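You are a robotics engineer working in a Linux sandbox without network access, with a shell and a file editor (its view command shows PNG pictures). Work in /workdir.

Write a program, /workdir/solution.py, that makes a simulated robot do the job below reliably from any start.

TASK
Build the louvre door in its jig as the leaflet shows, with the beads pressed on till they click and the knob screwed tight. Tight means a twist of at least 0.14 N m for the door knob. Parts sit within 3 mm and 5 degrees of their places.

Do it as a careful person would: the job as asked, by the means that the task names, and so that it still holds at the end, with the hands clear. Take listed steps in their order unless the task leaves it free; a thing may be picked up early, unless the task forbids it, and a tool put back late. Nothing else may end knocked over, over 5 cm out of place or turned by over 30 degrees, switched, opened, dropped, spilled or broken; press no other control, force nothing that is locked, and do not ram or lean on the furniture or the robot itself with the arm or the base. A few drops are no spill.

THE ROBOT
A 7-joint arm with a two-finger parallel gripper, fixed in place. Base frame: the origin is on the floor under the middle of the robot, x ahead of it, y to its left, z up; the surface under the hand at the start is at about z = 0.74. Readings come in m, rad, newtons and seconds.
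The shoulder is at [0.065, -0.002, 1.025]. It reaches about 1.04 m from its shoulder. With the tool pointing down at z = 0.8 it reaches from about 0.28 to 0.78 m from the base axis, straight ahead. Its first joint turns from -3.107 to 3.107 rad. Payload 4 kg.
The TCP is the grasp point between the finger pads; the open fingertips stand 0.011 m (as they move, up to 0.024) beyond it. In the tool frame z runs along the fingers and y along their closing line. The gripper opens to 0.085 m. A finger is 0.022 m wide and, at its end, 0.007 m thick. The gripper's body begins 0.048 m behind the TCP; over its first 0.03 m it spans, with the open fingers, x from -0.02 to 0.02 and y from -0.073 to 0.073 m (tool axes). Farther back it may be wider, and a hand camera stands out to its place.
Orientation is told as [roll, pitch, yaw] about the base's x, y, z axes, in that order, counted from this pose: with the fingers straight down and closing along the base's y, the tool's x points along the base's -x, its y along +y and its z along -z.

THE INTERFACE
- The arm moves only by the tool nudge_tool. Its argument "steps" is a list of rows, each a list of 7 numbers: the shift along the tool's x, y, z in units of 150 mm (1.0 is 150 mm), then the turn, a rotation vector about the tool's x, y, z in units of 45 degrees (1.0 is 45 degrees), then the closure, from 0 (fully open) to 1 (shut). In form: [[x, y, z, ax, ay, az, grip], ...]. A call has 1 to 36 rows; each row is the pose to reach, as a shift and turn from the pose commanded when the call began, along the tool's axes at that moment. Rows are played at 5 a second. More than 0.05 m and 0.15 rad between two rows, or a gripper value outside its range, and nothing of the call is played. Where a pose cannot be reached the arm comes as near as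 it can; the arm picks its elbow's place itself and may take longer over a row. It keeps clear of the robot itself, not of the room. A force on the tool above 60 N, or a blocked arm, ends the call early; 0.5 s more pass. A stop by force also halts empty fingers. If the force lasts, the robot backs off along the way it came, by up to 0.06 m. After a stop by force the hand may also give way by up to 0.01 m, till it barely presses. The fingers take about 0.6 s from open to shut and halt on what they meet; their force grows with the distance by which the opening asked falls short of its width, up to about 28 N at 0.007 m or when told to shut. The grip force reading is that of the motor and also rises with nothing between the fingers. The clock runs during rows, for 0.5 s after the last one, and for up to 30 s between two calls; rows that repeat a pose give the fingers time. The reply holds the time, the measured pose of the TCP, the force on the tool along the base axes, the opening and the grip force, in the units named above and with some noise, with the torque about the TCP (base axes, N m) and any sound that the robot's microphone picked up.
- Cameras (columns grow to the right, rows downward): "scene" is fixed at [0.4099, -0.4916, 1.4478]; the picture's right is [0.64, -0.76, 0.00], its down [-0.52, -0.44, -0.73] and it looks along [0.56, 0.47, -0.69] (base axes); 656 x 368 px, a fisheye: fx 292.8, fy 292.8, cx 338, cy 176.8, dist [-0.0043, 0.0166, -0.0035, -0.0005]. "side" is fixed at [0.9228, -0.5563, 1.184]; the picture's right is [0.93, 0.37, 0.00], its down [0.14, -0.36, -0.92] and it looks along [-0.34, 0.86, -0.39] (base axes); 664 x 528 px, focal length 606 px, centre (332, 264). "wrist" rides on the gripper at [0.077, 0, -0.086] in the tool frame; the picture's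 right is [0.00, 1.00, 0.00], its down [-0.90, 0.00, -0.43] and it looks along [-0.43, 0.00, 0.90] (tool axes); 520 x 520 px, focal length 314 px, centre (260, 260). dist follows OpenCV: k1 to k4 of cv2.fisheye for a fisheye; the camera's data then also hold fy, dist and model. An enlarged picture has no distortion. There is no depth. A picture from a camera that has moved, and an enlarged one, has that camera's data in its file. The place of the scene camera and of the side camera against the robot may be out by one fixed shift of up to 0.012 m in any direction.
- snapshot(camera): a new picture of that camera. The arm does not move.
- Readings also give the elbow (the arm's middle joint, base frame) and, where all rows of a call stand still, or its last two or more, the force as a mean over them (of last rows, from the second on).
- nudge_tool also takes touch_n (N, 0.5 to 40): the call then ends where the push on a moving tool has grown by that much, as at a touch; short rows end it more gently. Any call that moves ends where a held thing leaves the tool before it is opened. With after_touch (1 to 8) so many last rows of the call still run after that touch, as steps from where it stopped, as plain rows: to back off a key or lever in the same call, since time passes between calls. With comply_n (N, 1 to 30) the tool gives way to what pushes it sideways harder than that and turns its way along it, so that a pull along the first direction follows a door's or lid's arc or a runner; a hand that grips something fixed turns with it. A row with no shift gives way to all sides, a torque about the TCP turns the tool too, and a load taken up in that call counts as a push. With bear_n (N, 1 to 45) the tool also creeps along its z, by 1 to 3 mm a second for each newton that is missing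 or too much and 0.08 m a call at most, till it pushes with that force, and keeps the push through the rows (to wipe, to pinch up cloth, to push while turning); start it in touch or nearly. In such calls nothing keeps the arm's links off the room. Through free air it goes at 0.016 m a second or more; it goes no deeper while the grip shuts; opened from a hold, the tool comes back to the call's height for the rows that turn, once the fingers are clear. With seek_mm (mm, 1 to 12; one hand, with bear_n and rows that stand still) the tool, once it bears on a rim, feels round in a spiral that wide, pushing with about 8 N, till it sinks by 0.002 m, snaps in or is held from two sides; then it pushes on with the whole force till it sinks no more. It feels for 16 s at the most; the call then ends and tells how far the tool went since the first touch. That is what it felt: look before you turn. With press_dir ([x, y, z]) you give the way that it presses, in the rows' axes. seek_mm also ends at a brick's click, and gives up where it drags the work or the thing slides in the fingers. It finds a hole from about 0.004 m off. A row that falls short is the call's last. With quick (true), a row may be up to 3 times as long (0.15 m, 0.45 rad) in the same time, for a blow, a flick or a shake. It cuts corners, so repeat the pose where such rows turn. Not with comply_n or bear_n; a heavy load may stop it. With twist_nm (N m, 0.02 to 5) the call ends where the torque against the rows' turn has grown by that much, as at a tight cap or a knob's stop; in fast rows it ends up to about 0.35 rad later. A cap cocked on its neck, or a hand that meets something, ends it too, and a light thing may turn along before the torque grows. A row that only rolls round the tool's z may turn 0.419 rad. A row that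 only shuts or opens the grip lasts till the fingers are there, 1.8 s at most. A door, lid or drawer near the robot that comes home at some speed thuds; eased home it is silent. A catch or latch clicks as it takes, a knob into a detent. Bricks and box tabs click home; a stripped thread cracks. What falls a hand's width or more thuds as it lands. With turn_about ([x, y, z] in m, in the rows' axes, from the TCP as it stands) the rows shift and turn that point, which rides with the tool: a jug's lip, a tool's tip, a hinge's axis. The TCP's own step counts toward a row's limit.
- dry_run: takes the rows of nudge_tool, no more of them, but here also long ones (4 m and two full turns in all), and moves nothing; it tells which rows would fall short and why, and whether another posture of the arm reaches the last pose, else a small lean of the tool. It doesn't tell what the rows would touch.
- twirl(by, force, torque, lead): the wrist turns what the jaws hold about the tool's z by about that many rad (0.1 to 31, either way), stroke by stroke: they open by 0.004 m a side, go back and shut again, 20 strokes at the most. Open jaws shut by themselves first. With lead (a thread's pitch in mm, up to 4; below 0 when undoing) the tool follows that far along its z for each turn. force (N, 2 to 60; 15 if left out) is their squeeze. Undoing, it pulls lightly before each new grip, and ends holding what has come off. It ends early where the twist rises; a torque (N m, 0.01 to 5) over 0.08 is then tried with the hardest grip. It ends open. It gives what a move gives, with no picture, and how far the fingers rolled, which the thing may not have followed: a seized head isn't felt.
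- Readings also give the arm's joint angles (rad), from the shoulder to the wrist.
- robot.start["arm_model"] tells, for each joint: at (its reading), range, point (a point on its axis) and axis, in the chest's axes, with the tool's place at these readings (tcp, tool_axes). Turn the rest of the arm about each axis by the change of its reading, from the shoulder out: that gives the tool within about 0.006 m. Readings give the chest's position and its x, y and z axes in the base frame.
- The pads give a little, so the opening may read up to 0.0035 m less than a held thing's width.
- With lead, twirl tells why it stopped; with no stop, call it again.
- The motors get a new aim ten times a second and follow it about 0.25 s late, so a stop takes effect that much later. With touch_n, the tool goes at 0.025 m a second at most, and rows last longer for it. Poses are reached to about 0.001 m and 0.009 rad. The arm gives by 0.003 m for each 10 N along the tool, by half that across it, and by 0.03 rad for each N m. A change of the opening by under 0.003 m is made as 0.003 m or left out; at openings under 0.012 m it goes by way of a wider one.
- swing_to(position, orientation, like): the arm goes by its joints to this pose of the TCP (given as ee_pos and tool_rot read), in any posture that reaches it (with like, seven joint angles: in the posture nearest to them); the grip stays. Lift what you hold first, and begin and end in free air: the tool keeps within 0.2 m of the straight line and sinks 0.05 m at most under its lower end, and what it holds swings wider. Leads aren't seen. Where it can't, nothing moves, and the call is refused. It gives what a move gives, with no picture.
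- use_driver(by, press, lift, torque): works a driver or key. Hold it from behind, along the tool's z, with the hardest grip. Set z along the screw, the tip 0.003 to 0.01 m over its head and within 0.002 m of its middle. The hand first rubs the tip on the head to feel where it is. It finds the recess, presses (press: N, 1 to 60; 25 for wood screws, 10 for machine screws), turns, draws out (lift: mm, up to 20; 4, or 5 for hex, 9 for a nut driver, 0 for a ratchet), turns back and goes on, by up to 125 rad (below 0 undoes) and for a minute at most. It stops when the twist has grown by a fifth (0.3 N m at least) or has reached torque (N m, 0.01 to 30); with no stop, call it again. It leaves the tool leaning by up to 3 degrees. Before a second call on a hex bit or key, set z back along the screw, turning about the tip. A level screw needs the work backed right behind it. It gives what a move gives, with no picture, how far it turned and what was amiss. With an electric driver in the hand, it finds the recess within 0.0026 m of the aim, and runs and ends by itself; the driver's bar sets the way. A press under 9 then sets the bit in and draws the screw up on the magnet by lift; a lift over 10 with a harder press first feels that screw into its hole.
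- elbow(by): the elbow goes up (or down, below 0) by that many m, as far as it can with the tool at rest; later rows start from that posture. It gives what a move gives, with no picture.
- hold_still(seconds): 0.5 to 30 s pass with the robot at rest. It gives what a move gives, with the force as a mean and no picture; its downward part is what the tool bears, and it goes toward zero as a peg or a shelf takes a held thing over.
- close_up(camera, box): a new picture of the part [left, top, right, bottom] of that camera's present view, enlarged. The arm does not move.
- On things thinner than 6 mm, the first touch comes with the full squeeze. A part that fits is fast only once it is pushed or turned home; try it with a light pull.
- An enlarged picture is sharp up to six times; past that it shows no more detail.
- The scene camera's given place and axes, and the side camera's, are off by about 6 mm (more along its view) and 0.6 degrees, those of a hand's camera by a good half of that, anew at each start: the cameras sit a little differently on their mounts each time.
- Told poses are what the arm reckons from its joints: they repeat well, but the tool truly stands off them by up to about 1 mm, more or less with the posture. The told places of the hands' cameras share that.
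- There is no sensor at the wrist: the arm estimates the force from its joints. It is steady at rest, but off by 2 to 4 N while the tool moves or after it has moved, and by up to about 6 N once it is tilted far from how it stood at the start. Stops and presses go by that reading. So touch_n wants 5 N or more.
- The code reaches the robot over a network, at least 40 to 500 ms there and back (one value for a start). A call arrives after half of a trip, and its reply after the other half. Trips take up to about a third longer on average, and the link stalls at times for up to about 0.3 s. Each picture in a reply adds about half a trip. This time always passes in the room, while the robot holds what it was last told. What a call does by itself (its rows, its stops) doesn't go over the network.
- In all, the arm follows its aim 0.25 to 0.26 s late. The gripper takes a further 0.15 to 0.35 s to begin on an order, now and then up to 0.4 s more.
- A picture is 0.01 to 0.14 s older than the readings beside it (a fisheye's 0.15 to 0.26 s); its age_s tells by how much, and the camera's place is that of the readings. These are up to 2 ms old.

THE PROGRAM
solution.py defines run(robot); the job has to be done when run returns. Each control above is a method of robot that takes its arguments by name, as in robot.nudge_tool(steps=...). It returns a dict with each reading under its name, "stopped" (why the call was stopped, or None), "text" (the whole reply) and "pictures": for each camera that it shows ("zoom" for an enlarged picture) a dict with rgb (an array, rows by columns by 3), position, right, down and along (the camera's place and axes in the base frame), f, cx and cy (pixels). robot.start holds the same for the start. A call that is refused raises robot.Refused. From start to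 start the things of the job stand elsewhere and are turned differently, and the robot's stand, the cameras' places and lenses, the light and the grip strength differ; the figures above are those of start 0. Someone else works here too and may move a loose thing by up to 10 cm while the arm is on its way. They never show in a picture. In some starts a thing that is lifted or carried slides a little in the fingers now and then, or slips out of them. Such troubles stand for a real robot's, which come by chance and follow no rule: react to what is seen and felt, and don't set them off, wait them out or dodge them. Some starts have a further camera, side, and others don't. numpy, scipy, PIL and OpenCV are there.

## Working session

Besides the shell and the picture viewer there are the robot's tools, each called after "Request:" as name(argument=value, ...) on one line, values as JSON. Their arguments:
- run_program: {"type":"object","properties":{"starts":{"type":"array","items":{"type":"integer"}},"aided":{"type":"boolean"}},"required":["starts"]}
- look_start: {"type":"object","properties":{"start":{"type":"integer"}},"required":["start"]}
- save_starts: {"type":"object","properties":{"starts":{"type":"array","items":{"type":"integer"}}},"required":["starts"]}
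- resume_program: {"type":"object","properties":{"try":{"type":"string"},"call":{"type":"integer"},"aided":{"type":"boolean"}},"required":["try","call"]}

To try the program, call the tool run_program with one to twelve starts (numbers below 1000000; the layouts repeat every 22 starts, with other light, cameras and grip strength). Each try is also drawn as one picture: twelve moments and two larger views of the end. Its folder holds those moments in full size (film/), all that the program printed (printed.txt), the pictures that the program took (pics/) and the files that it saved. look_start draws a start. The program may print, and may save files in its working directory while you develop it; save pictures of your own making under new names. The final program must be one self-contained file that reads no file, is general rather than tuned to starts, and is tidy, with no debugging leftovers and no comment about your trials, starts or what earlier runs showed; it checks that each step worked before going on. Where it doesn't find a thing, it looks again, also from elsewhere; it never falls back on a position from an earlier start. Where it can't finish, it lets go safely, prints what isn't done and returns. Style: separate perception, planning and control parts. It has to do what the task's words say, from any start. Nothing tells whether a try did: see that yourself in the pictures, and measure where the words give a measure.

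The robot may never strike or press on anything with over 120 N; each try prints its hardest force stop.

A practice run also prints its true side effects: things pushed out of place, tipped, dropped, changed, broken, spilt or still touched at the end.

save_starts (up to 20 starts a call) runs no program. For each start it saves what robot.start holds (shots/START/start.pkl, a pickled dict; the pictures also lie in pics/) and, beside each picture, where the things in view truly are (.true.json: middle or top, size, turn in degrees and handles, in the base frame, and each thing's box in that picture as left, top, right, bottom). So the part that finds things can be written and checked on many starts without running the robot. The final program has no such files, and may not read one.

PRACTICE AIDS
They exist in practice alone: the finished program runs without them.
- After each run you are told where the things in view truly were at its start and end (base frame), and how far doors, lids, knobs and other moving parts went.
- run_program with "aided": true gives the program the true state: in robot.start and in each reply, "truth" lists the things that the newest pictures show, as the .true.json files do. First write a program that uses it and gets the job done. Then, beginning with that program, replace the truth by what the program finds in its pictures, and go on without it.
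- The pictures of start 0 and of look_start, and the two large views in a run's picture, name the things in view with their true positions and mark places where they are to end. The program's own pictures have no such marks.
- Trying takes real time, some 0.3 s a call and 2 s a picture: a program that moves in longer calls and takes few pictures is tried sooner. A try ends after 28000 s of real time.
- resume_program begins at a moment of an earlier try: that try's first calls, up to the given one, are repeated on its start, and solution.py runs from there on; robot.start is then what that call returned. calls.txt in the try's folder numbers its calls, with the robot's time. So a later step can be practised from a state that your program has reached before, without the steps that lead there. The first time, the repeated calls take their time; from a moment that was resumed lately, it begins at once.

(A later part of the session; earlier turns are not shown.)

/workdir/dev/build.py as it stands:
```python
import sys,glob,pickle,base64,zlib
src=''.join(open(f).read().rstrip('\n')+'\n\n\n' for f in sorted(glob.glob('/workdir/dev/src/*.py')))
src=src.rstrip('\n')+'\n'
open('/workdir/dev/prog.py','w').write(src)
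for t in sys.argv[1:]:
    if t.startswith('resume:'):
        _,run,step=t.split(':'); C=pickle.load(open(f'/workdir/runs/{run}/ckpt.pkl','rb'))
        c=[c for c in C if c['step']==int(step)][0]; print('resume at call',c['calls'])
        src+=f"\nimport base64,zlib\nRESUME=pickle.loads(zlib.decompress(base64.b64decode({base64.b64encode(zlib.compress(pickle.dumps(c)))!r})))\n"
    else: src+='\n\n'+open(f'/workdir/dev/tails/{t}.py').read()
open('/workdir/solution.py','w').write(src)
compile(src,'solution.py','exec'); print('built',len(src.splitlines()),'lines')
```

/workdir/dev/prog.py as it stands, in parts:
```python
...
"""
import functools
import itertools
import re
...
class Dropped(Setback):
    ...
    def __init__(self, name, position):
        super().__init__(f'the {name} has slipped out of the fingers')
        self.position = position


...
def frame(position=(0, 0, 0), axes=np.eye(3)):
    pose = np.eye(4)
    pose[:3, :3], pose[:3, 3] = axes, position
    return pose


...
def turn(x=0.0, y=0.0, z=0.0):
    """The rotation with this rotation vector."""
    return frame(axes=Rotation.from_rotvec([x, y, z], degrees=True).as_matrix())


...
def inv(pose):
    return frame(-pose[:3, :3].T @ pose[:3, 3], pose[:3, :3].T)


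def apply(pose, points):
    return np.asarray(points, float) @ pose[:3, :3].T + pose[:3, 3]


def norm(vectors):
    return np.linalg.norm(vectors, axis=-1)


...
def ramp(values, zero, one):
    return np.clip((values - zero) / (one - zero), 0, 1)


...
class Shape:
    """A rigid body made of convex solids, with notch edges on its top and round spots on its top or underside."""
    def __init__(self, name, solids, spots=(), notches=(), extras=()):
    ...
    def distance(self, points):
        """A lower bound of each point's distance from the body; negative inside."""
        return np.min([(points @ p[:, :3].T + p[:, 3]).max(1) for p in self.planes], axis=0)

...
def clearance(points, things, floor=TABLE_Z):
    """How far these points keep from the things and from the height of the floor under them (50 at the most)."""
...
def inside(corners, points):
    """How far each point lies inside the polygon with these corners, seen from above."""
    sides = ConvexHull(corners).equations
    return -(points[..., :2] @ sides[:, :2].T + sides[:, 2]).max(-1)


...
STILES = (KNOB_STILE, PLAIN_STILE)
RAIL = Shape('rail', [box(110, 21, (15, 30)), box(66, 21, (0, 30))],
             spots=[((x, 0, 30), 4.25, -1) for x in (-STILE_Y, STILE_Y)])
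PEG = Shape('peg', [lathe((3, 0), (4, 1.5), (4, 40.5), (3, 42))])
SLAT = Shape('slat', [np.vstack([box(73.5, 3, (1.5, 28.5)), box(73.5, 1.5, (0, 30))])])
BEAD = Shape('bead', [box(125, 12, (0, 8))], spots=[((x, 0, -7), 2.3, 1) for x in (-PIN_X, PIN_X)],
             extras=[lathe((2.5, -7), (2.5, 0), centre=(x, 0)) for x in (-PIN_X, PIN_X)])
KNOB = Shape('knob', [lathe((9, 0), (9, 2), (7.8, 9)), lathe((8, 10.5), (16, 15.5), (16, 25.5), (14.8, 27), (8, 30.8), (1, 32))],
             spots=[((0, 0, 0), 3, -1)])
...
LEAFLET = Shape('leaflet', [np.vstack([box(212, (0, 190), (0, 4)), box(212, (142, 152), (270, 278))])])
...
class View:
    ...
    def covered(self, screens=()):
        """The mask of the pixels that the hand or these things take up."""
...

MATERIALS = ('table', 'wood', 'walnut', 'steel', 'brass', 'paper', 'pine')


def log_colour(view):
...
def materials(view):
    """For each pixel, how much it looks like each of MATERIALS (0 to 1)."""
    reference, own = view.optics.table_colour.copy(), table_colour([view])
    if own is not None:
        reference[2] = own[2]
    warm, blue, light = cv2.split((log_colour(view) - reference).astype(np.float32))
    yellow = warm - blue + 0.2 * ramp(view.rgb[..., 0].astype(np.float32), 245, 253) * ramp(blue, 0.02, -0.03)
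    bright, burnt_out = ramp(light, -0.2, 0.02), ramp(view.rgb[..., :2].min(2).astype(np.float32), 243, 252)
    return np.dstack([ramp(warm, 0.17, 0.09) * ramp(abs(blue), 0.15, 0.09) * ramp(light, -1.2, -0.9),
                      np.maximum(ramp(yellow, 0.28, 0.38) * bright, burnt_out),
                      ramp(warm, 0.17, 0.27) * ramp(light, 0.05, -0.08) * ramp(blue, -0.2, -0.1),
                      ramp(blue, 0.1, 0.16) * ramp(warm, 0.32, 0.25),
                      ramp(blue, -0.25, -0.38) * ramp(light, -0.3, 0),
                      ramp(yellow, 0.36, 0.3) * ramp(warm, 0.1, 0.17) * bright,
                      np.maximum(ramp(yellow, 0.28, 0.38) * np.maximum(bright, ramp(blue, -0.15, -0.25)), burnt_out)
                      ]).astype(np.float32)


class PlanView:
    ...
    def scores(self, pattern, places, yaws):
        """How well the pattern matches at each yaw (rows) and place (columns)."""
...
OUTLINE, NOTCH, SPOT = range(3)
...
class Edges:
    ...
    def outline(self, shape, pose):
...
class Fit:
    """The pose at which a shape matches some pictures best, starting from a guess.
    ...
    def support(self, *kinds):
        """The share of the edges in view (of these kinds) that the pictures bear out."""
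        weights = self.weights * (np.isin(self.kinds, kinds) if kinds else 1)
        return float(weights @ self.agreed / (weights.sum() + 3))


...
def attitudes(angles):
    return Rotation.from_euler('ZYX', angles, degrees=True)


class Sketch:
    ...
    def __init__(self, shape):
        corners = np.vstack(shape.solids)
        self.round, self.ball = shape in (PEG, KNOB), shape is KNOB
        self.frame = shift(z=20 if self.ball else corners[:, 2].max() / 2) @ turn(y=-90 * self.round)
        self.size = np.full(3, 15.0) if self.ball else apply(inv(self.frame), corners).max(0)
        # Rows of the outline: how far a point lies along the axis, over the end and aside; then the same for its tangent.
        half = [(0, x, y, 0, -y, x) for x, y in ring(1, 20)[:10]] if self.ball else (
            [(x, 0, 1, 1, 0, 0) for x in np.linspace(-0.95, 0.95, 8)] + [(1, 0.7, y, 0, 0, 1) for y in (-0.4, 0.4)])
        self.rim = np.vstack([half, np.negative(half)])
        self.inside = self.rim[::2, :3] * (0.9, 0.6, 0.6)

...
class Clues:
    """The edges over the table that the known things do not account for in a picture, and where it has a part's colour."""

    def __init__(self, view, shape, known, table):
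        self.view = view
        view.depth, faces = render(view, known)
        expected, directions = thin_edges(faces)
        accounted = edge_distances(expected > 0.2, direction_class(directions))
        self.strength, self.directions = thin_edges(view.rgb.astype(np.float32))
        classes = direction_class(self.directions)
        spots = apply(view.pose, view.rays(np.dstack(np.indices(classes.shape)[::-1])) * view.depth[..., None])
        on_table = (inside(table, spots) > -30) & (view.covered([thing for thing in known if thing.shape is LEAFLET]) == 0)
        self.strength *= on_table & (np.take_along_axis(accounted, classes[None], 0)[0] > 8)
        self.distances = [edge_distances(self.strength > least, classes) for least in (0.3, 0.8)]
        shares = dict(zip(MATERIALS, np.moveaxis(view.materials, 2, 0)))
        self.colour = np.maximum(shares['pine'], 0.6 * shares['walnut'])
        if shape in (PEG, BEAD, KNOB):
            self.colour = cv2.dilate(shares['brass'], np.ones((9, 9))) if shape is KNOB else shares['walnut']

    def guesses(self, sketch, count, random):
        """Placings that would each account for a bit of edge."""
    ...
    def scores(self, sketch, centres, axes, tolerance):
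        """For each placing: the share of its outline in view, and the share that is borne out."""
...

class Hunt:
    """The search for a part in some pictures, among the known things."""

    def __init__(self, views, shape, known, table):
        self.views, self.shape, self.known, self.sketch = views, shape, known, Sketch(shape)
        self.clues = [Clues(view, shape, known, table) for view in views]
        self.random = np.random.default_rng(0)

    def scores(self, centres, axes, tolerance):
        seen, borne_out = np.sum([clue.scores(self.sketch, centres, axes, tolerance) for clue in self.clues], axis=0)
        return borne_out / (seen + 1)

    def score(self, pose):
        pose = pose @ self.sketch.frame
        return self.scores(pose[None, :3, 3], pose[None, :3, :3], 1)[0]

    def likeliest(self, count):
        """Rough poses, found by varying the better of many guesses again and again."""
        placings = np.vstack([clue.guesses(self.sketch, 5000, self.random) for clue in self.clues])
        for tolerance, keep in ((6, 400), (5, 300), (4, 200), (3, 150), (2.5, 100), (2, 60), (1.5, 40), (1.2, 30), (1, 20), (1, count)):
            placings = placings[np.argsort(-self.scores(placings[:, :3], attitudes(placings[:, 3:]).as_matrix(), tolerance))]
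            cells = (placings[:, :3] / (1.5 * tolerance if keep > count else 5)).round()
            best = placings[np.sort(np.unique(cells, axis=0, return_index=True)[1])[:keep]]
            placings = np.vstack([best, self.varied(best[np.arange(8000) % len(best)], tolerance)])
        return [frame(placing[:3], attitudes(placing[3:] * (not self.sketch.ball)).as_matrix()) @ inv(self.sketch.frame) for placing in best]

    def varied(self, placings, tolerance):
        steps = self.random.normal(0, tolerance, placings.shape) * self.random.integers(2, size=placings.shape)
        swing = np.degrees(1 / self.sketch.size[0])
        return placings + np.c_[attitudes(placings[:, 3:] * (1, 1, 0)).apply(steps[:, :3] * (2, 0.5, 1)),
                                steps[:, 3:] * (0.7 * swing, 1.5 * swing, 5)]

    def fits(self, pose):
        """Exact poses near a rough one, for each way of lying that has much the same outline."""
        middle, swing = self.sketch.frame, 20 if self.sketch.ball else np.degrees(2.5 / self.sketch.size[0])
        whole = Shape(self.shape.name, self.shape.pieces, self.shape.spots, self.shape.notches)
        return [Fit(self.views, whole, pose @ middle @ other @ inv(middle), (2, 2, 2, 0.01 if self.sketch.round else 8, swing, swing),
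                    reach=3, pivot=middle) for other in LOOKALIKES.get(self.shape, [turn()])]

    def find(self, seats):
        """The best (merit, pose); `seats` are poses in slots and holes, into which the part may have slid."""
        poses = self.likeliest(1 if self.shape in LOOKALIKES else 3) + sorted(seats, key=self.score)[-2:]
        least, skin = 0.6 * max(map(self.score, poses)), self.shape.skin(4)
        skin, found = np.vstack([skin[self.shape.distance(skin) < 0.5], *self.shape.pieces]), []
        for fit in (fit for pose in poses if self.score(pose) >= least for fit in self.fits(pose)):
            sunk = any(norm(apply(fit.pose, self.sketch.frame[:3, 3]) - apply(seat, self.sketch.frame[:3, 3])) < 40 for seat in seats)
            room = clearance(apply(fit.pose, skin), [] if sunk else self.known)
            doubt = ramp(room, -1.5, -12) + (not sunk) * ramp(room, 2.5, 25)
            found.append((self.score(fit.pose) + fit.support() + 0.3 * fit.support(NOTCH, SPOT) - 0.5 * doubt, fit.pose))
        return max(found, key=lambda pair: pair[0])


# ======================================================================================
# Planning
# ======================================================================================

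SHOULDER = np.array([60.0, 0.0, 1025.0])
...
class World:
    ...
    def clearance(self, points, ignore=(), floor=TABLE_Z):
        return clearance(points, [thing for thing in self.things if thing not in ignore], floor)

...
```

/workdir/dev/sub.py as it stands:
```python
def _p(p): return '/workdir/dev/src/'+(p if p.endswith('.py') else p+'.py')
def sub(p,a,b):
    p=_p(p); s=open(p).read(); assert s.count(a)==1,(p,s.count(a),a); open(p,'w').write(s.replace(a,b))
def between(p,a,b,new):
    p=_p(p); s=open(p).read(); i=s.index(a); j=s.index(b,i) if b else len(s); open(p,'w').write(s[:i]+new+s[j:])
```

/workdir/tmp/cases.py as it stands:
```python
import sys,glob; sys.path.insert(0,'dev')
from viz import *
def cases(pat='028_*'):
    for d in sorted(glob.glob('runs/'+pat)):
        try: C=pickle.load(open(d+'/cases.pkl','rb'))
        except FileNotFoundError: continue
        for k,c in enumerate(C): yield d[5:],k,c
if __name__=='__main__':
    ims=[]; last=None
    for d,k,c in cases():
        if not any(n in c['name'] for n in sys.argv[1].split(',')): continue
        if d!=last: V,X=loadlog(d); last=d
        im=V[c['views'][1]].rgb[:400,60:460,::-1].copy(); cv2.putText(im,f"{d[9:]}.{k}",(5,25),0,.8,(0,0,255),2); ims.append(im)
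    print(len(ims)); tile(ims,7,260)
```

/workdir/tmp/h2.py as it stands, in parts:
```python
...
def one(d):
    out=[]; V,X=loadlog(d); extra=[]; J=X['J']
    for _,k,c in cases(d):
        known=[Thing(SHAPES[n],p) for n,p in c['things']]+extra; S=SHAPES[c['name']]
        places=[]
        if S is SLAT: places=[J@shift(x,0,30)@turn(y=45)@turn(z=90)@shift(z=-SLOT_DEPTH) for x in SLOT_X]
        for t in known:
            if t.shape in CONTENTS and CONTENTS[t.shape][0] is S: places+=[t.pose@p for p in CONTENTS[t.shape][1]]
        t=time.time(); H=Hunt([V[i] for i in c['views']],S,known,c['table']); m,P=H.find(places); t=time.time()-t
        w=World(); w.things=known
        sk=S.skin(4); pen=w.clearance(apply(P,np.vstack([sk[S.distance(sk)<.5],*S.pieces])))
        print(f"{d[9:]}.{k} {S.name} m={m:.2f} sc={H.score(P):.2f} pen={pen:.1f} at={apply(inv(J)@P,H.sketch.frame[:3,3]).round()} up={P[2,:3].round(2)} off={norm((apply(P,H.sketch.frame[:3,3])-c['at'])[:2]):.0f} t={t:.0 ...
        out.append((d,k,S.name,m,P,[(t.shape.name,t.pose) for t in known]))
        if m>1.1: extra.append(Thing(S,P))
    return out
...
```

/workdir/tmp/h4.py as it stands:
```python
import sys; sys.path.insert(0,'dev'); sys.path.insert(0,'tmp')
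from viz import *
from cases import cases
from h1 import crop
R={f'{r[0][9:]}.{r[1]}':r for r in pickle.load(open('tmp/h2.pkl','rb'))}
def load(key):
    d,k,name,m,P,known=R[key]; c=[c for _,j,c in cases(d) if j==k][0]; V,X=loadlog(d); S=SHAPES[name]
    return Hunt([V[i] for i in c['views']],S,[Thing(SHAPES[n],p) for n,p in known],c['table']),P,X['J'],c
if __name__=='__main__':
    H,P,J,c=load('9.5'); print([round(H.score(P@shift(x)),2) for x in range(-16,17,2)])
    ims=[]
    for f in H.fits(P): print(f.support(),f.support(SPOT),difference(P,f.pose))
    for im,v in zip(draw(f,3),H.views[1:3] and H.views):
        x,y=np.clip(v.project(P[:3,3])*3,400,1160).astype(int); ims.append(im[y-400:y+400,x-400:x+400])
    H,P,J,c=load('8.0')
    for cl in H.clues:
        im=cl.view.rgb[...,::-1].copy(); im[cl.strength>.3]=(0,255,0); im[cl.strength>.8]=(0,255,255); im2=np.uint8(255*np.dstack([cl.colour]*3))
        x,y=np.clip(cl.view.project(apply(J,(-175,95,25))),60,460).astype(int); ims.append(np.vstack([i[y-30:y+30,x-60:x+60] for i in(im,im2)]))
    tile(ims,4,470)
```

View /workdir/tmp/a.png

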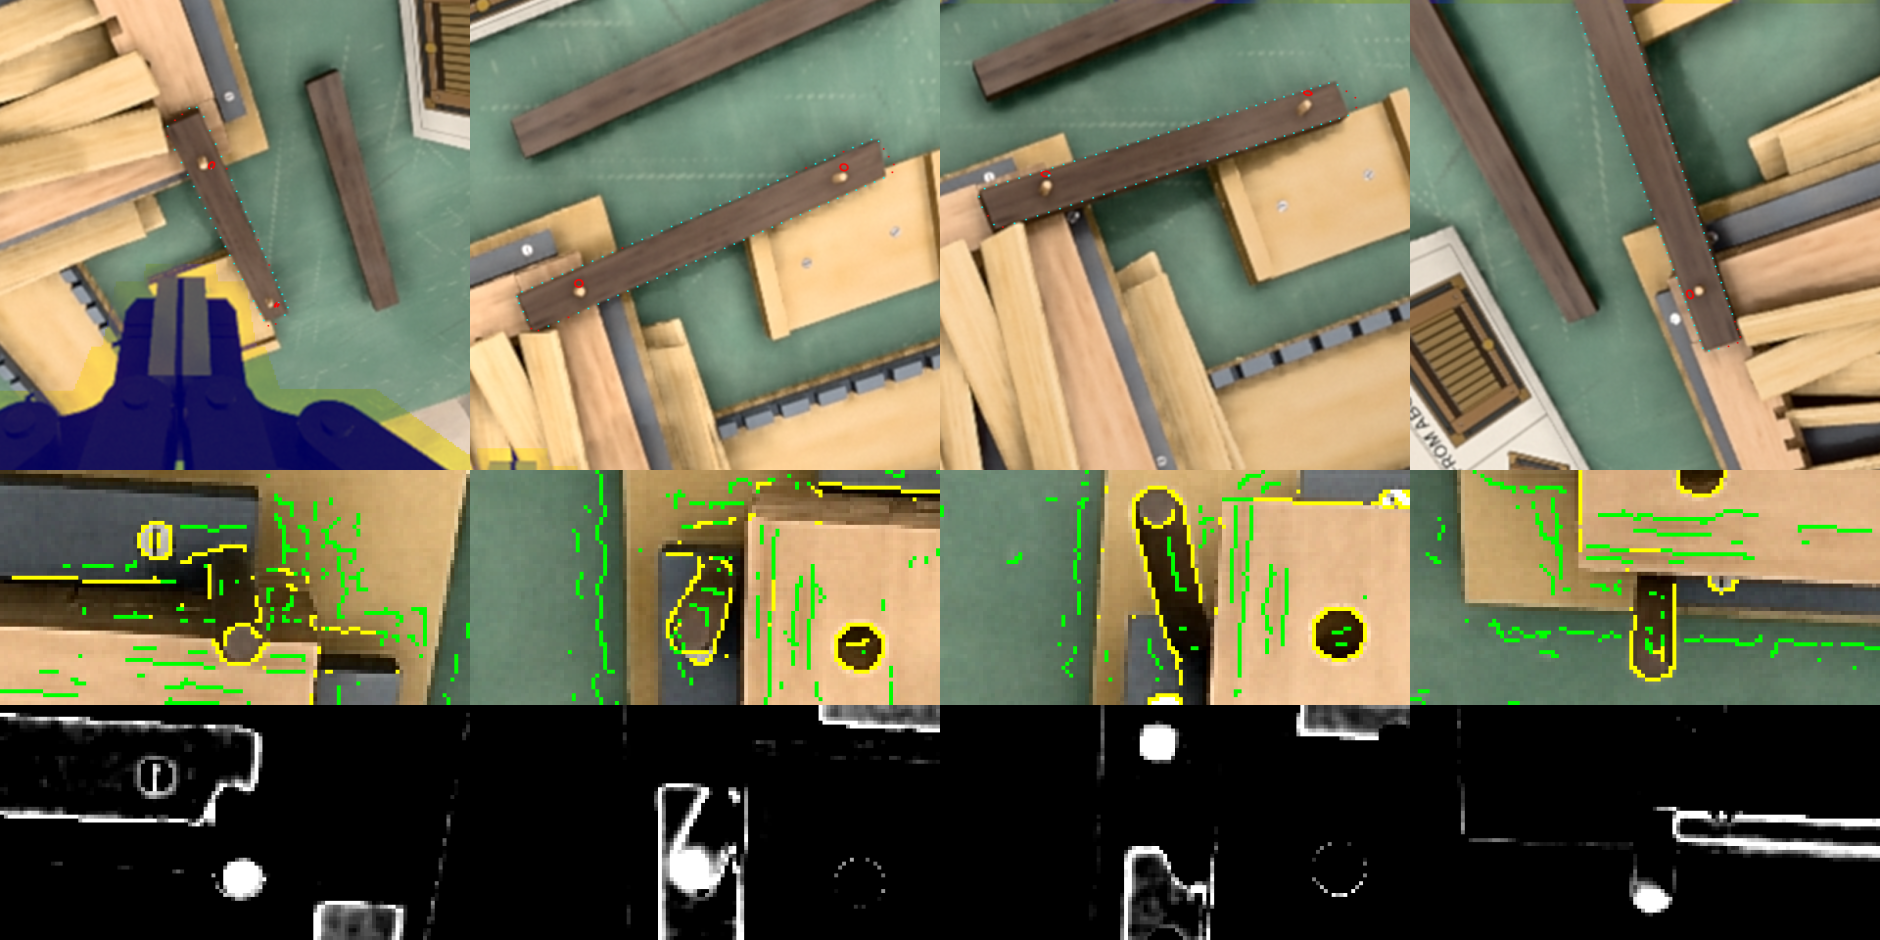

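```bash
cd /workdir; python3 - <<'E'
import sys; sys.path.insert(0,'dev')
from sub import *
sub('20_perception',"'paper', 'pine')\n\n","'paper', 'pine', 'dark wood')\n\n")
sub('20_perception',"""ramp(blue, -0.15, -0.25)), burnt_out)
                      ]).astype(np.float32)""","""ramp(blue, -0.15, -0.25)), burnt_out),
                      ramp(warm, 0.14, 0.24) * ramp(light, 0.05, -0.15)]).astype(np.float32)""")
sub('00_head','import functools\n','import collections\nimport functools\n')
f='26_stray'
sub(f,'''The edges over the table that the known''','''The edges within some area that the known''')
sub(f,"def __init__(self, view, shape, known, table):","def __init__(self, view, shape, known, within):")
sub(f,"        on_table = (inside(table, spots) > -30) & (view.covered([thing for thing in known if thing.shape is LEAFLET]) == 0)\n        self.strength *= on_table & (",
 "        in_area = within(spots) & (view.covered([thing for thing in known if thing.shape is LEAFLET]) == 0)\n        self.strength *= in_area & (")
sub(f,"0.6 * shares['walnut'])","0.6 * shares['dark wood'])")
sub(f,"if shape is KNOB else shares['walnut']","if shape is KNOB else shares['dark wood']")
sub(f,"z=20 if self.ball","z=18 if self.ball")
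sub(f,"for y in (-0.4, 0.4)])","for y in (-0.5, 0, 0.5)])")
between(f,"ROLLS = ","class Hunt:",'''def spread_out(placings, cell, most):
    """The placings without those that come after the first few in their cell of space."""
    counts, kept = collections.Counter(), []
    for key in map(tuple, (placings[:, :3] / cell).round().tolist()):
        counts[key] += 1
        kept.append(counts[key] <= most)
    return placings[kept]


ROLLS = [turn(x=roll) for roll in range(0, 360, 30)]
LOOKALIKES = {**dict.fromkeys(STILES, [roll @ turn(z=yaw) for roll in ROLLS for yaw in (0, 180)]),
              RAIL: ROLLS, BEAD: ROLLS, SLAT: ROLLS[:6], PEG: ROLLS[:1],
              KNOB: [turn(), turn(z=180), *(roll @ turn(z=75) for roll in ROLLS)]}


''')
sub(f,"def __init__(self, views, shape, known, table):","def __init__(self, views, shape, known, within):")
sub(f,"Clues(view, shape, known, table)","Clues(view, shape, known, within)")
sub(f,"return borne_out / (seen + 1)","return borne_out / (seen + 1.5)")
between(f,"    def likeliest(","    def varied(",'''    def likeliest(self):
        """Rough poses at a few places, found by varying the better of many guesses again and again."""
        placings = np.vstack([clue.guesses(self.sketch, 5000, self.random) for clue in self.clues])
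        for tolerance, each in ((6, 80), (5, 60), (4, 40), (3, 30), (2.5, 20), (2, 12), (1.5, 8), (1.2, 6), (1, 4), (1, 1)):
            placings = placings[np.argsort(-self.scores(placings[:, :3], attitudes(placings[:, 3:]).as_matrix(), tolerance))]
            best = spread_out(spread_out(placings, 1.5 * tolerance, 1), 50, each)[:5 * each]
            placings = np.vstack([best, self.varied(best[np.arange(8000) % len(best)], tolerance)])
        return [frame(placing[:3], attitudes(placing[3:] * (not self.sketch.ball)).as_matrix()) @ inv(self.sketch.frame)
                for placing in best]

''')
between(f,"    def fits(",None,'''    def fits(self, pose):
        """Exact poses near a rough one, for each way of lying that has much the same outline."""
        middle, swing = self.sketch.frame, 3 if self.sketch.ball else np.degrees(2.5 / self.sketch.size[0])
        whole = Shape(self.shape.name, self.shape.pieces, self.shape.spots, self.shape.notches)
        freedom = (2, 2, 2, 0.01 if self.sketch.round else 6, swing, swing)
        return [Fit(self.views, whole, pose @ middle @ other @ inv(middle), freedom, 5 if self.sketch.ball else 3.5, pivot=middle)
                for other in LOOKALIKES[self.shape]]

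    def find(self, seats):
        """The best (merit, pose); `seats` are poses in slots and holes, into which the part may have slid."""
        skin = self.shape.skin(4)
        skin, middle = np.vstack([skin[self.shape.distance(skin) < 0.5], *self.shape.pieces]), self.sketch.frame[:3, 3]
        best = 0, None
        for pose in sorted(self.likeliest() + seats, key=self.score, reverse=True)[:4]:
            if self.score(pose) < best[0] - 1.05:
                break
            for fit in self.fits(pose):
                seated = any(norm(apply(fit.pose, middle) - apply(seat, middle)) < 20 for seat in seats)
                room = clearance(apply(fit.pose, skin), [] if seated else self.known)
                doubt = ramp(room, -1.5, -12) + (not seated) * ramp(room, 2.5, 25)
                merit = self.score(fit.pose) + fit.support() + 0.3 * fit.support(NOTCH, SPOT) - 0.4 * doubt
                best = max(best, (merit, fit.pose), key=lambda pair: pair[0])
        return best
''')
s=open('tmp/h2.py').read()
s=s.replace("S,known,c['table'])","S,known,lambda p:(inside(c['table'],p)>-30)&(norm(p[...,:2]-c['at'][:2])<230+S.high[0]))")
open('tmp/h2.py','w').write(s)
s=open('tmp/h4.py').read()
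s=s.replace("known],c['table'])","known],lambda p:(inside(c['table'],p)>-30)&(norm(p[...,:2]-c['at'][:2])<230+S.high[0]))")
open('tmp/h4.py','w').write(s)
E
python3 dev/build.py; OMP_NUM_THREADS=1 timeout 578 python3 tmp/h2.py | sort -k2,2 -s | sed -E 's/ +/ /g; s/\. / /g; s/\.\]/]/g; s/ off=.* t/ t/'
```

```text
built 1863 lines
0.6 bead m=1.33 sc=0.41 pen=-1.1 at=[213 78 32] up=[-0.13 -0.53 0.84] t=15
1.6 bead m=1.33 sc=0.44 pen=-2.1 at=[158 87 34] up=[-0.09 0.17 0.98] t=14
0.7 bead m=1.25 sc=0.43 pen=-3.1 at=[-18 -14 48] up=[-0.1 0.47 0.88] t=16
10.7 bead m=1.07 sc=0.31 pen=-0.9 at=[213 77 31] up=[0.13 0.34 0.93] t=17
15.7 bead m=1.22 sc=0.38 pen=-1.0 at=[ 99 103 37] up=[-0.05 -0.15 0.99] t=17
18.2 bead m=1.33 sc=0.44 pen=-1.4 at=[342 30 8] up=[-0 0.46 0.89] t=17
15.8 bead m=1.23 sc=0.39 pen=-3.0 at=[137 4 46] up=[-0.3 -0.07 0.95] t=14
18.3 bead m=1.33 sc=0.48 pen=-0.1 at=[532 -36 0] up=[ 0 -0.81 0.58] t=15
21.5 bead m=1.28 sc=0.41 pen=-3.0 at=[226 61 32] up=[-0.16 0.56 0.82] t=16
21.6 bead m=1.35 sc=0.33 pen=-3.9 at=[228 35 19] up=[ 0.21 -0.09 -0.97] t=14
3.5 bead m=1.31 sc=0.43 pen=-1.7 at=[270 63 27] up=[-0.07 0.44 0.89] t=12
8.7 bead m=1.40 sc=0.49 pen=-0.9 at=[282 59 26] up=[0.13 0.68 0.73] t=13
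9.5 bead m=1.55 sc=0.42 pen=-1.0 at=[246 92 19] up=[-0.19 -0.01 -0.98] t=6
9.6 bead m=1.47 sc=0.49 pen=0.0 at=[278 205 -2] up=[-0 0.58 0.82] t=5
1.0 knob stile m=1.61 sc=0.35 pen=0.2 at=[-245 1 3] up=[ 0 -0.01 1 ] t=10
0.8 knob m=1.18 sc=0.28 pen=-1.2 at=[-358 143 1] up=[-0.02 0.04 -1 ] t=12
10.0 knob stile m=1.38 sc=0.31 pen=1.1 at=[-248 -18 4] up=[-0 -0.01 1 ] t=28
15.9 knob m=1.02 sc=0.37 pen=0.0 at=[-76 175 8] up=[0.15 0.15 0.98] t=20
18.4 knob m=0.85 sc=0.20 pen=-1.2 at=[-36 192 3] up=[-0.93 0.12 0.36] t=18
2.0 knob stile m=1.58 sc=0.37 pen=-0.5 at=[-158 -9 25] up=[-0 -0.01 1 ] t=10
21.7 knob m=1.34 sc=0.22 pen=-1.2 at=[160 180 1] up=[-0.05 -0.01 -1 ] t=6
3.6 knob m=1.14 sc=0.27 pen=-1.6 at=[-49 37 22] up=[-0.05 0.05 1 ] t=16
8.8 knob m=1.06 sc=0.33 pen=0.4 at=[-171 191 8] up=[-0 0.12 0.99] t=17
9.7 knob m=0.96 sc=0.25 pen=-0.0 at=[-54 69 49] up=[-0.1 0.12 0.99] t=19
0.0 peg m=1.31 sc=0.50 pen=-0.8 at=[-239 113 -8] up=[-0.74 -0.67 -0.02] t=4
0.1 peg m=0.94 sc=0.27 pen=-3.7 at=[-126 21 3] up=[ 0.87 -0.48 -0.14] t=4
0.2 peg m=1.25 sc=0.46 pen=-0.6 at=[-441 186 -8] up=[ 0.15 0.99 -0.04] t=4
1.1 peg m=1.43 sc=0.55 pen=-8.6 at=[-428 102 14] up=[ 0.01 -0.01 1 ] t=3
1.2 peg m=1.54 sc=0.57 pen=-0.6 at=[-374 50 -9] up=[-0.98 0.17 -0 ] t=3
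10.1 peg m=1.30 sc=0.44 pen=-3.2 at=[-395 105 7] up=[-0.53 0.84 -0.15] t=4
10.2 peg m=1.08 sc=0.37 pen=-1.3 at=[-270 139 -9] up=[-1 0.06 -0.05] t=4
10.3 peg m=1.29 sc=0.51 pen=-0.5 at=[-185 190 -9] up=[0.31 0.95 0 ] t=4
15.0 peg m=1.45 sc=0.52 pen=-0.4 at=[-237 86 -8] up=[-0.12 0.99 -0.01] t=4
15.1 peg m=1.38 sc=0.50 pen=-8.2 at=[-428 102 13] up=[-0.02 -0.01 1 ] t=3
15.2 peg m=1.31 sc=0.41 pen=-0.2 at=[-235 190 -8] up=[-0.97 -0.25 -0.02] t=4
21.0 peg m=1.46 sc=0.54 pen=-1.1 at=[-281 143 -9] up=[-0.99 -0.12 0.01] t=3
21.1 peg m=1.47 sc=0.53 pen=-0.5 at=[-134 194 -8] up=[-0.65 0.76 0.01] t=3
3.1 peg m=1.55 sc=0.59 pen=-0.2 at=[-232 109 -8] up=[-0.5 0.87 0.02] t=3
8.0 peg m=1.31 sc=0.45 pen=-0.5 at=[-175 94 30] up=[ 0.01 -0 -1 ] t=3
8.1 peg m=1.50 sc=0.54 pen=-0.9 at=[-238 126 -8] up=[-0.96 -0.3 -0.01] t=3
8.2 peg m=1.39 sc=0.49 pen=-1.3 at=[-307 169 -9] up=[-0.99 -0.17 0.02] t=3
9.0 peg m=1.29 sc=0.44 pen=-1.3 at=[-313 2 -9] up=[-0.34 0.94 -0.03] t=3
13.0 plain stile m=1.57 sc=0.34 pen=-0.2 at=[-298 22 3] up=[-0 0 1] t=10
2.1 plain stile m=1.19 sc=0.33 pen=-14.5 at=[-69 92 31] up=[ 0.03 -0.1 0.99] t=33
13.1 rail m=1.69 sc=0.43 pen=-0.3 at=[-453 -9 4] up=[-0.02 -0 1 ] t=6
13.2 rail m=1.56 sc=0.36 pen=-3.3 at=[311 40 20] up=[-0.06 -0.33 0.94] t=6
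2.2 rail m=1.20 sc=0.41 pen=0.8 at=[-46 -2 24] up=[-0.03 0.17 0.99] t=15
2.3 rail m=1.20 sc=0.35 pen=-0.4 at=[139 24 29] up=[-0.05 1 -0.01] t=15
3.0 rail m=1.24 sc=0.27 pen=-1.2 at=[-579 21 8] up=[-0 1 0.01] t=15
6.0 rail m=1.29 sc=0.26 pen=-1.8 at=[-146 0 14] up=[-0 0.05 1 ] t=15
6.1 rail m=1.60 sc=0.41 pen=0.4 at=[437 188 3] up=[0 0 1] t=5
0.3 slat m=1.35 sc=0.41 pen=-4.7 at=[239 -94 18] up=[-0 -0.18 0.98] t=9
1.3 slat m=1.26 sc=0.28 pen=0.1 at=[176 -24 25] up=[ 0 -0 1] t=8
0.4 slat m=1.31 sc=0.36 pen=-9.0 at=[-5 1 21] up=[0 0.94 0.33] t=8
1.4 slat m=1.44 sc=0.46 pen=-8.9 at=[-81 1 15] up=[-0.02 -0.72 0.69] t=8
0.5 slat m=1.32 sc=0.35 pen=0.2 at=[ 94 -15 22] up=[-0.22 -0.98 0.01] t=7
1.5 slat m=1.35 sc=0.40 pen=-0.6 at=[383 -87 26] up=[-0 -0 -1] t=7
10.4 slat m=1.49 sc=0.52 pen=-0.3 at=[ 9 -9 6] up=[-0 1 0.05] t=6
10.5 slat m=1.45 sc=0.48 pen=-0.6 at=[ 48 -18 9] up=[-0 0.97 0.26] t=8
10.6 slat m=1.30 sc=0.35 pen=-0.8 at=[305 -12 13] up=[ 0.05 -1 -0.02] t=9
15.3 slat m=1.23 sc=0.40 pen=-1.2 at=[146 1 44] up=[-0 0.02 1 ] t=8
15.4 slat m=1.31 sc=0.35 pen=0.0 at=[127 2 34] up=[-0.01 -1 -0.01] t=7
15.5 slat m=1.36 sc=0.39 pen=-0.3 at=[207 -6 -2] up=[0 0.85 0.53] t=8
15.6 slat m=1.30 sc=0.42 pen=-3.0 at=[143 -13 38] up=[ 0 -0.9 -0.44] t=7
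18.0 slat m=0.95 sc=0.44 pen=-10.9 at=[ 71 -187 -1] up=[-0.25 -0.97 -0.05] t=8
18.1 slat m=1.25 sc=0.35 pen=-4.8 at=[269 -96 17] up=[0 0.16 0.99] t=8
21.2 slat m=1.48 sc=0.50 pen=-1.7 at=[280 -81 15] up=[ 0.01 1 -0.06] t=4
21.3 slat m=1.36 sc=0.43 pen=-1.7 at=[294 -44 18] up=[-0.01 0.91 0.41] t=8
21.4 slat m=1.30 sc=0.44 pen=-1.1 at=[146 1 44] up=[ 0.01 -0.01 1 ] t=9
3.2 slat m=1.31 sc=0.40 pen=-0.8 at=[207 -80 -2] up=[-0 0.8 0.61] t=7
3.3 slat m=1.30 sc=0.39 pen=-0.4 at=[147 0 30] up=[ 0 -0 1] t=7
8.3 slat m=0.81 sc=0.26 pen=-29.2 at=[ -0 -217 -25] up=[0.01 0.23 0.97] t=4
3.4 slat m=1.32 sc=0.47 pen=-2.1 at=[164 -5 18] up=[ 0 -1 0.05] t=7
8.4 slat m=1.35 sc=0.37 pen=-8.9 at=[-80 -1 17] up=[-0 0.7 0.72] t=6
8.5 slat m=1.28 sc=0.32 pen=-0.5 at=[207 -24 -2] up=[-0 0.81 0.59] t=6
8.6 slat m=1.44 sc=0.47 pen=-1.1 at=[306 -50 15] up=[ 0.22 -0.97 0.05] t=6
9.1 slat m=1.33 sc=0.39 pen=-0.3 at=[212 -31 -0] up=[0 0.72 0.7 ] t=6
9.2 slat m=1.00 sc=0.23 pen=-1.0 at=[206 -47 2] up=[-0.07 -0.79 0.61] t=7
9.3 slat m=1.30 sc=0.35 pen=-12.7 at=[-6 -5 23] up=[0.01 0.99 0.16] t=7
9.4 slat m=1.46 sc=0.50 pen=0.2 at=[ 78 -11 22] up=[ 0.21 0.98 -0.01] t=7
```

```bash
cd /workdir; wc -l dev/src/*.py; ls dev dev/tails 2>/dev/null; cat dev/src/00_head.py dev/src/10_kit.py
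```

```text
  166 dev/src/00_head.py
   85 dev/src/10_kit.py
  236 dev/src/20_perception.py
  185 dev/src/22_fit.py
   62 dev/src/24_scene.py
  193 dev/src/26_stray.py
  115 dev/src/30_planning.py
  134 dev/src/32_grips.py
  142 dev/src/40_control.py
  142 dev/src/50_lookout.py
  144 dev/src/52_handler.py
  237 dev/src/54_builder.py
 1841 total
dev:
build.py
lib0.py
prog.py
src
sub.py
tails
tr.sh
truth.py
viz.py

dev/tails:
cal0.py
drop.py
log.py
small.py
survey0.py
t1.py
trace.py
x1.py
x2.py
x4.py
"""Builds the louvre door in its jig: stiles, rails, pegs, slats, beads and knob.

Lengths are in millimetres, angles in degrees, forces in newtons and poses are 4 x 4 matrices.
Each part has its x along its length and its z up, and is gripped across its y.
The jig's x runs to the robot's right, its y away from the robot, and z = 0 is the top of its board.

Sections: geometry, the kit, perception, planning, control, the job.
"""
import collections
import functools
import itertools
import re

import cv2
import numpy as np
from scipy.ndimage import gaussian_filter1d
from scipy.optimize import least_squares
from scipy.spatial import ConvexHull, cKDTree
from scipy.spatial.transform import Rotation

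TABLE_Z = 740.0


class Setback(Exception):
    """A step has not worked out."""


class Dropped(Setback):
    """The part has left the hand, at about this position."""

    def __init__(self, name, position):
        super().__init__(f'the {name} has slipped out of the fingers')
        self.position = position


# ======================================================================================
# Geometry
# ======================================================================================

def frame(position=(0, 0, 0), axes=np.eye(3)):
    pose = np.eye(4)
    pose[:3, :3], pose[:3, 3] = axes, position
    return pose


def shift(x=0.0, y=0.0, z=0.0):
    return frame((x, y, z))


def turn(x=0.0, y=0.0, z=0.0):
    """The rotation with this rotation vector."""
    return frame(axes=Rotation.from_rotvec([x, y, z], degrees=True).as_matrix())


def offset(six):
    return shift(*six[:3]) @ turn(*six[3:])


def difference(start, end):
    """The six numbers for which start @ offset(six) is end."""
    step = inv(start) @ end
    return np.r_[step[:3, 3], Rotation.from_matrix(step[:3, :3]).as_rotvec(degrees=True)]


def inv(pose):
    return frame(-pose[:3, :3].T @ pose[:3, 3], pose[:3, :3].T)


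def apply(pose, points):
    return np.asarray(points, float) @ pose[:3, :3].T + pose[:3, 3]


def norm(vectors):
    return np.linalg.norm(vectors, axis=-1)


def heading(vector):
    return np.degrees(np.arctan2(vector[1], vector[0]))


def wrap(angle, period=360):
    return (angle + period / 2) % period - period / 2


def sin(angle):
    return np.sin(np.radians(angle))


def ramp(values, zero, one):
    return np.clip((values - zero) / (one - zero), 0, 1)


def grid(*axes):
    return np.array(list(itertools.product(*axes)), float)


def span(low, high, step):
    return np.linspace(low, high, int(np.ceil(abs(high - low) / step)) + 1)


def box(x, y, z):
    """Corners of a box; each argument is a (low, high) pair or a half size."""
    return grid(*[(-side, side) if np.isscalar(side) else side for side in (x, y, z)])


def lathe(*profile, centre=(0, 0)):
    """Corners of a round body about z with this profile of (radius, z) pairs."""
    angles = np.radians(np.arange(0, 360, 12))
    return np.array([(centre[0] + r * np.cos(a), centre[1] + r * np.sin(a), z) for r, z in profile for a in angles])


class Shape:
    """A rigid body made of convex solids, with notch edges on its top and round spots on its top or underside."""

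    def __init__(self, name, solids, spots=(), notches=(), extras=()):
        self.name = name
        self.solids = list(solids)      # these give the outline in a picture
        self.spots = list(spots)        # (centre, radius, +1 if bright or -1 if dark)
        self.notches = list(notches)    # (start, end, direction of the darker side)
        self.pieces = (*solids, *extras)
        self.planes = [np.unique(ConvexHull(piece).equations.round(5), axis=0) for piece in self.pieces]
        corners = np.vstack(self.pieces)
        self.low, self.high = corners.min(0), corners.max(0)
        self.width = self.high[1] - self.low[1]

    def distance(self, points):
        """A lower bound of each point's distance from the body; negative inside."""
        return np.min([(points @ p[:, :3].T + p[:, 3]).max(1) for p in self.planes], axis=0)

    def skin(self, step=15):
        """Points on the boxes round the body's solids."""
        points = []
        for solid in self.pieces:
            inside = grid(*[span(a, b, step) for a, b in zip(solid.min(0), solid.max(0))])
            points.append(inside[((inside == solid.min(0)) | (inside == solid.max(0))).any(1)])
        return np.vstack(points)


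class Thing:
    """A shape at a pose in the base frame."""

    def __init__(self, shape, pose):
        self.shape, self.pose = shape, pose
        self.astray = False             # it is no longer known how it lies
        self.tries = 0                  # how often it has been chosen

    @property
    def position(self):
        return self.pose[:3, 3]


def clearance(points, things, floor=TABLE_Z):
    """How far these points keep from the things and from the height of the floor under them (50 at the most)."""
    least = min(50.0, points[:, 2].min() - floor)
    for thing in things:
        local, reach = apply(inv(thing.pose), points), max(least, 0)
        local = local[((local > thing.shape.low - reach) & (local < thing.shape.high + reach)).all(1)]
        if len(local):
            least = min(least, thing.shape.distance(local).min())
    return least


def inside(corners, points):
    """How far each point lies inside the polygon with these corners, seen from above."""
    sides = ConvexHull(corners).equations
    return -(points[..., :2] @ sides[:, :2].T + sides[:, 2]).max(-1)
# ======================================================================================
# The kit and the hand
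# ======================================================================================

BOARD = 12.0                            # thickness of the jig's board
STILE_Y, RAIL_X = 88.0, 147.0           # middles of the stiles and rails in the jig
SLOT_X = 10.2 + 26.0 * np.arange(-4, 5)  # middles of the slots' mouths along a stile
PIN_X, PIN_Y = 90.0, 9.5                # a bead's pins on a stile, y towards the slots
STUD_Y = -13.0
BEAD_ROLL = 36.0                        # how a bead leans that lies on its pins and on one edge
SLOT_DEPTH = 33.6                       # from a slot's mouth to its bottom, at 45 degrees


def stile_shape(name, side):
    """A stile with its slots towards `side` (+1 or -1 along y); z = 0 is its underside."""
    spots = [((x, 0, 15), 4.25, -1) for x in (-RAIL_X, RAIL_X)]
    spots += [((x, side * PIN_Y, 30), 2.75, -1) for x in (-PIN_X, PIN_X)]
    notches = []
    for x in SLOT_X:
        notches.append(((x - 5.45, side * 15, 30), (x - 5.45, side * 21, 30), (1, 0, 0)))
        notches.append(((x - 4.5, side * 14, 30), (x + 2, side * 14, 30), (0, side, 0)))
    stud = [lathe((3, 30), (3, 42), centre=(0, STUD_Y))] if side > 0 else []
    return Shape(name, [box(168, 22, (0, 15)), box(126, 22, (0, 30))], spots, notches, stud)


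KNOB_STILE = stile_shape('knob stile', 1)
PLAIN_STILE = stile_shape('plain stile', -1)
STILES = (KNOB_STILE, PLAIN_STILE)
RAIL = Shape('rail', [box(110, 21, (15, 30)), box(66, 21, (0, 30))],
             spots=[((x, 0, 30), 4.25, -1) for x in (-STILE_Y, STILE_Y)])
PEG = Shape('peg', [lathe((3, 0), (4, 1.5), (4, 40.5), (3, 42))])
SLAT = Shape('slat', [np.vstack([box(73.5, 3, (1.5, 28.5)), box(73.5, 1.5, (0, 30))])])
BEAD = Shape('bead', [box(125, 12, (0, 8))], spots=[((x, 0, -7), 2.3, 1) for x in (-PIN_X, PIN_X)],
             extras=[lathe((2.5, -7), (2.5, 0), centre=(x, 0)) for x in (-PIN_X, PIN_X)])
KNOB = Shape('knob', [lathe((9, 0), (9, 2), (7.8, 9)), lathe((8, 10.5), (16, 15.5), (16, 25.5), (14.8, 27), (8, 30.8), (1, 32))],
             spots=[((0, 0, 0), 3, -1)])

JIG = Shape('jig', [box(195, 136.5, (-BOARD, 0))], extras=[box(116, 65.6, (0, 3))],
            spots=[((sx * x, sy * y, 10.1), 3.0, 1)
                   for x, y in ((138.4, 120.4), (178.4, 80.4)) for sx in (-1, 1) for sy in (-1, 1)])
FENCES = Shape('fences', [box(157, (110.4, 129), (0, 10)), box(157, (-129, -110.4), (0, 10)),
                          box((168.4, 187), 99, (0, 10)), box((-187, -168.4), 99, (0, 10))])
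RACK = Shape('slat rack', [box(62, 121, (0, 8)), box((45, 55), 122, (0, 24)), box((-55, -45), 122, (0, 24))])
BLOCK = Shape('peg block', [box(32, 32, (0, 18))])
REST = Shape('bead rest', [box(65, 41, (0, 5)), box((55, 65), 41, (0, 12)), box((-65, -55), 41, (0, 12))])
LEAFLET = Shape('leaflet', [np.vstack([box(212, (0, 190), (0, 4)), box(212, (142, 152), (270, 278))])])
PEG_HOLES = grid((-18, 18), (-18, 18))
RACK_Y = 26.0 * np.arange(-4, 5)
CONTENTS = {RACK: (SLAT, [shift(0, y, 15) for y in RACK_Y]), BLOCK: (PEG, [shift(x, y, 6) for x, y in PEG_HOLES])}

CAMERA_MOUNT = shift(76.7, 0, -86) @ turn(y=-25.5) @ turn(z=90)
FULL_GAP = 85.0


def slot_side(stile):
    return 1 if stile is KNOB_STILE else -1


def fingertip(gap):
    """How far the fingertips stand beyond the TCP at this opening."""
    return 24.2 - 57 * (1 - np.sqrt(1 - ((gap / 2 - 5.5) / 57) ** 2))


def finger_solids(gap):
    """Pads, their backing, the links and the palm, in the tool frame."""
    half, tip = gap / 2, fingertip(gap)
    finger = [box(12, (half, half + 8.5), (tip - 38, tip + 1)),
              box(10, (half + 2, half + 15), (tip - 38, tip - 4)),
              np.vstack([box(18, (half + 1.5, half + 15), (tip - 50, tip - 38)), box(18, (8, 21), (-82, -74))]),
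              np.vstack([box(10, (half + 8, half + 35), (tip - 56, tip - 40)), box(10, (50, 75), (-90, -73))])]
    return finger + [solid * (1, -1, 1) for solid in finger] + [box(20, 28, (-80, -50.5))]


def hand_points(gap):
    """Points on the outside of the hand, its camera and the wrist, in the tool frame."""
    half, tip = gap / 2, fingertip(gap)
    pad = grid((-11, -5.5, 0, 5.5, 11), (half, half + 7.5), (tip, tip - 6, tip - 12, tip - 24))
    backing = grid((-9, 0, 9), [half + 14], (tip - 5, tip - 12, tip - 24))
    links = grid((-19, 0, 19), (half + 8, half + 16), [tip - 37])
    elbows = np.vstack([grid((-9, 9), [half + 34], (tip - 41, tip - 52)), grid((-9, 9), [74], (-74, -90))])
    finger = np.vstack([pad, backing, links, elbows])
    boxes = [box(20, 20, (-75, -48)), box((-66, -38), 19, (-110, -64)), box((62, 104), 22, (-110, -72)),
             box((45, 95), 46, (-170, -125))]
    wrist = lathe(*[(47, z) for z in (-90, -130, -170, -220, -270, -320)])[::3]
    return np.vstack([finger, finger * (1, -1, 1), *boxes, wrist])
```

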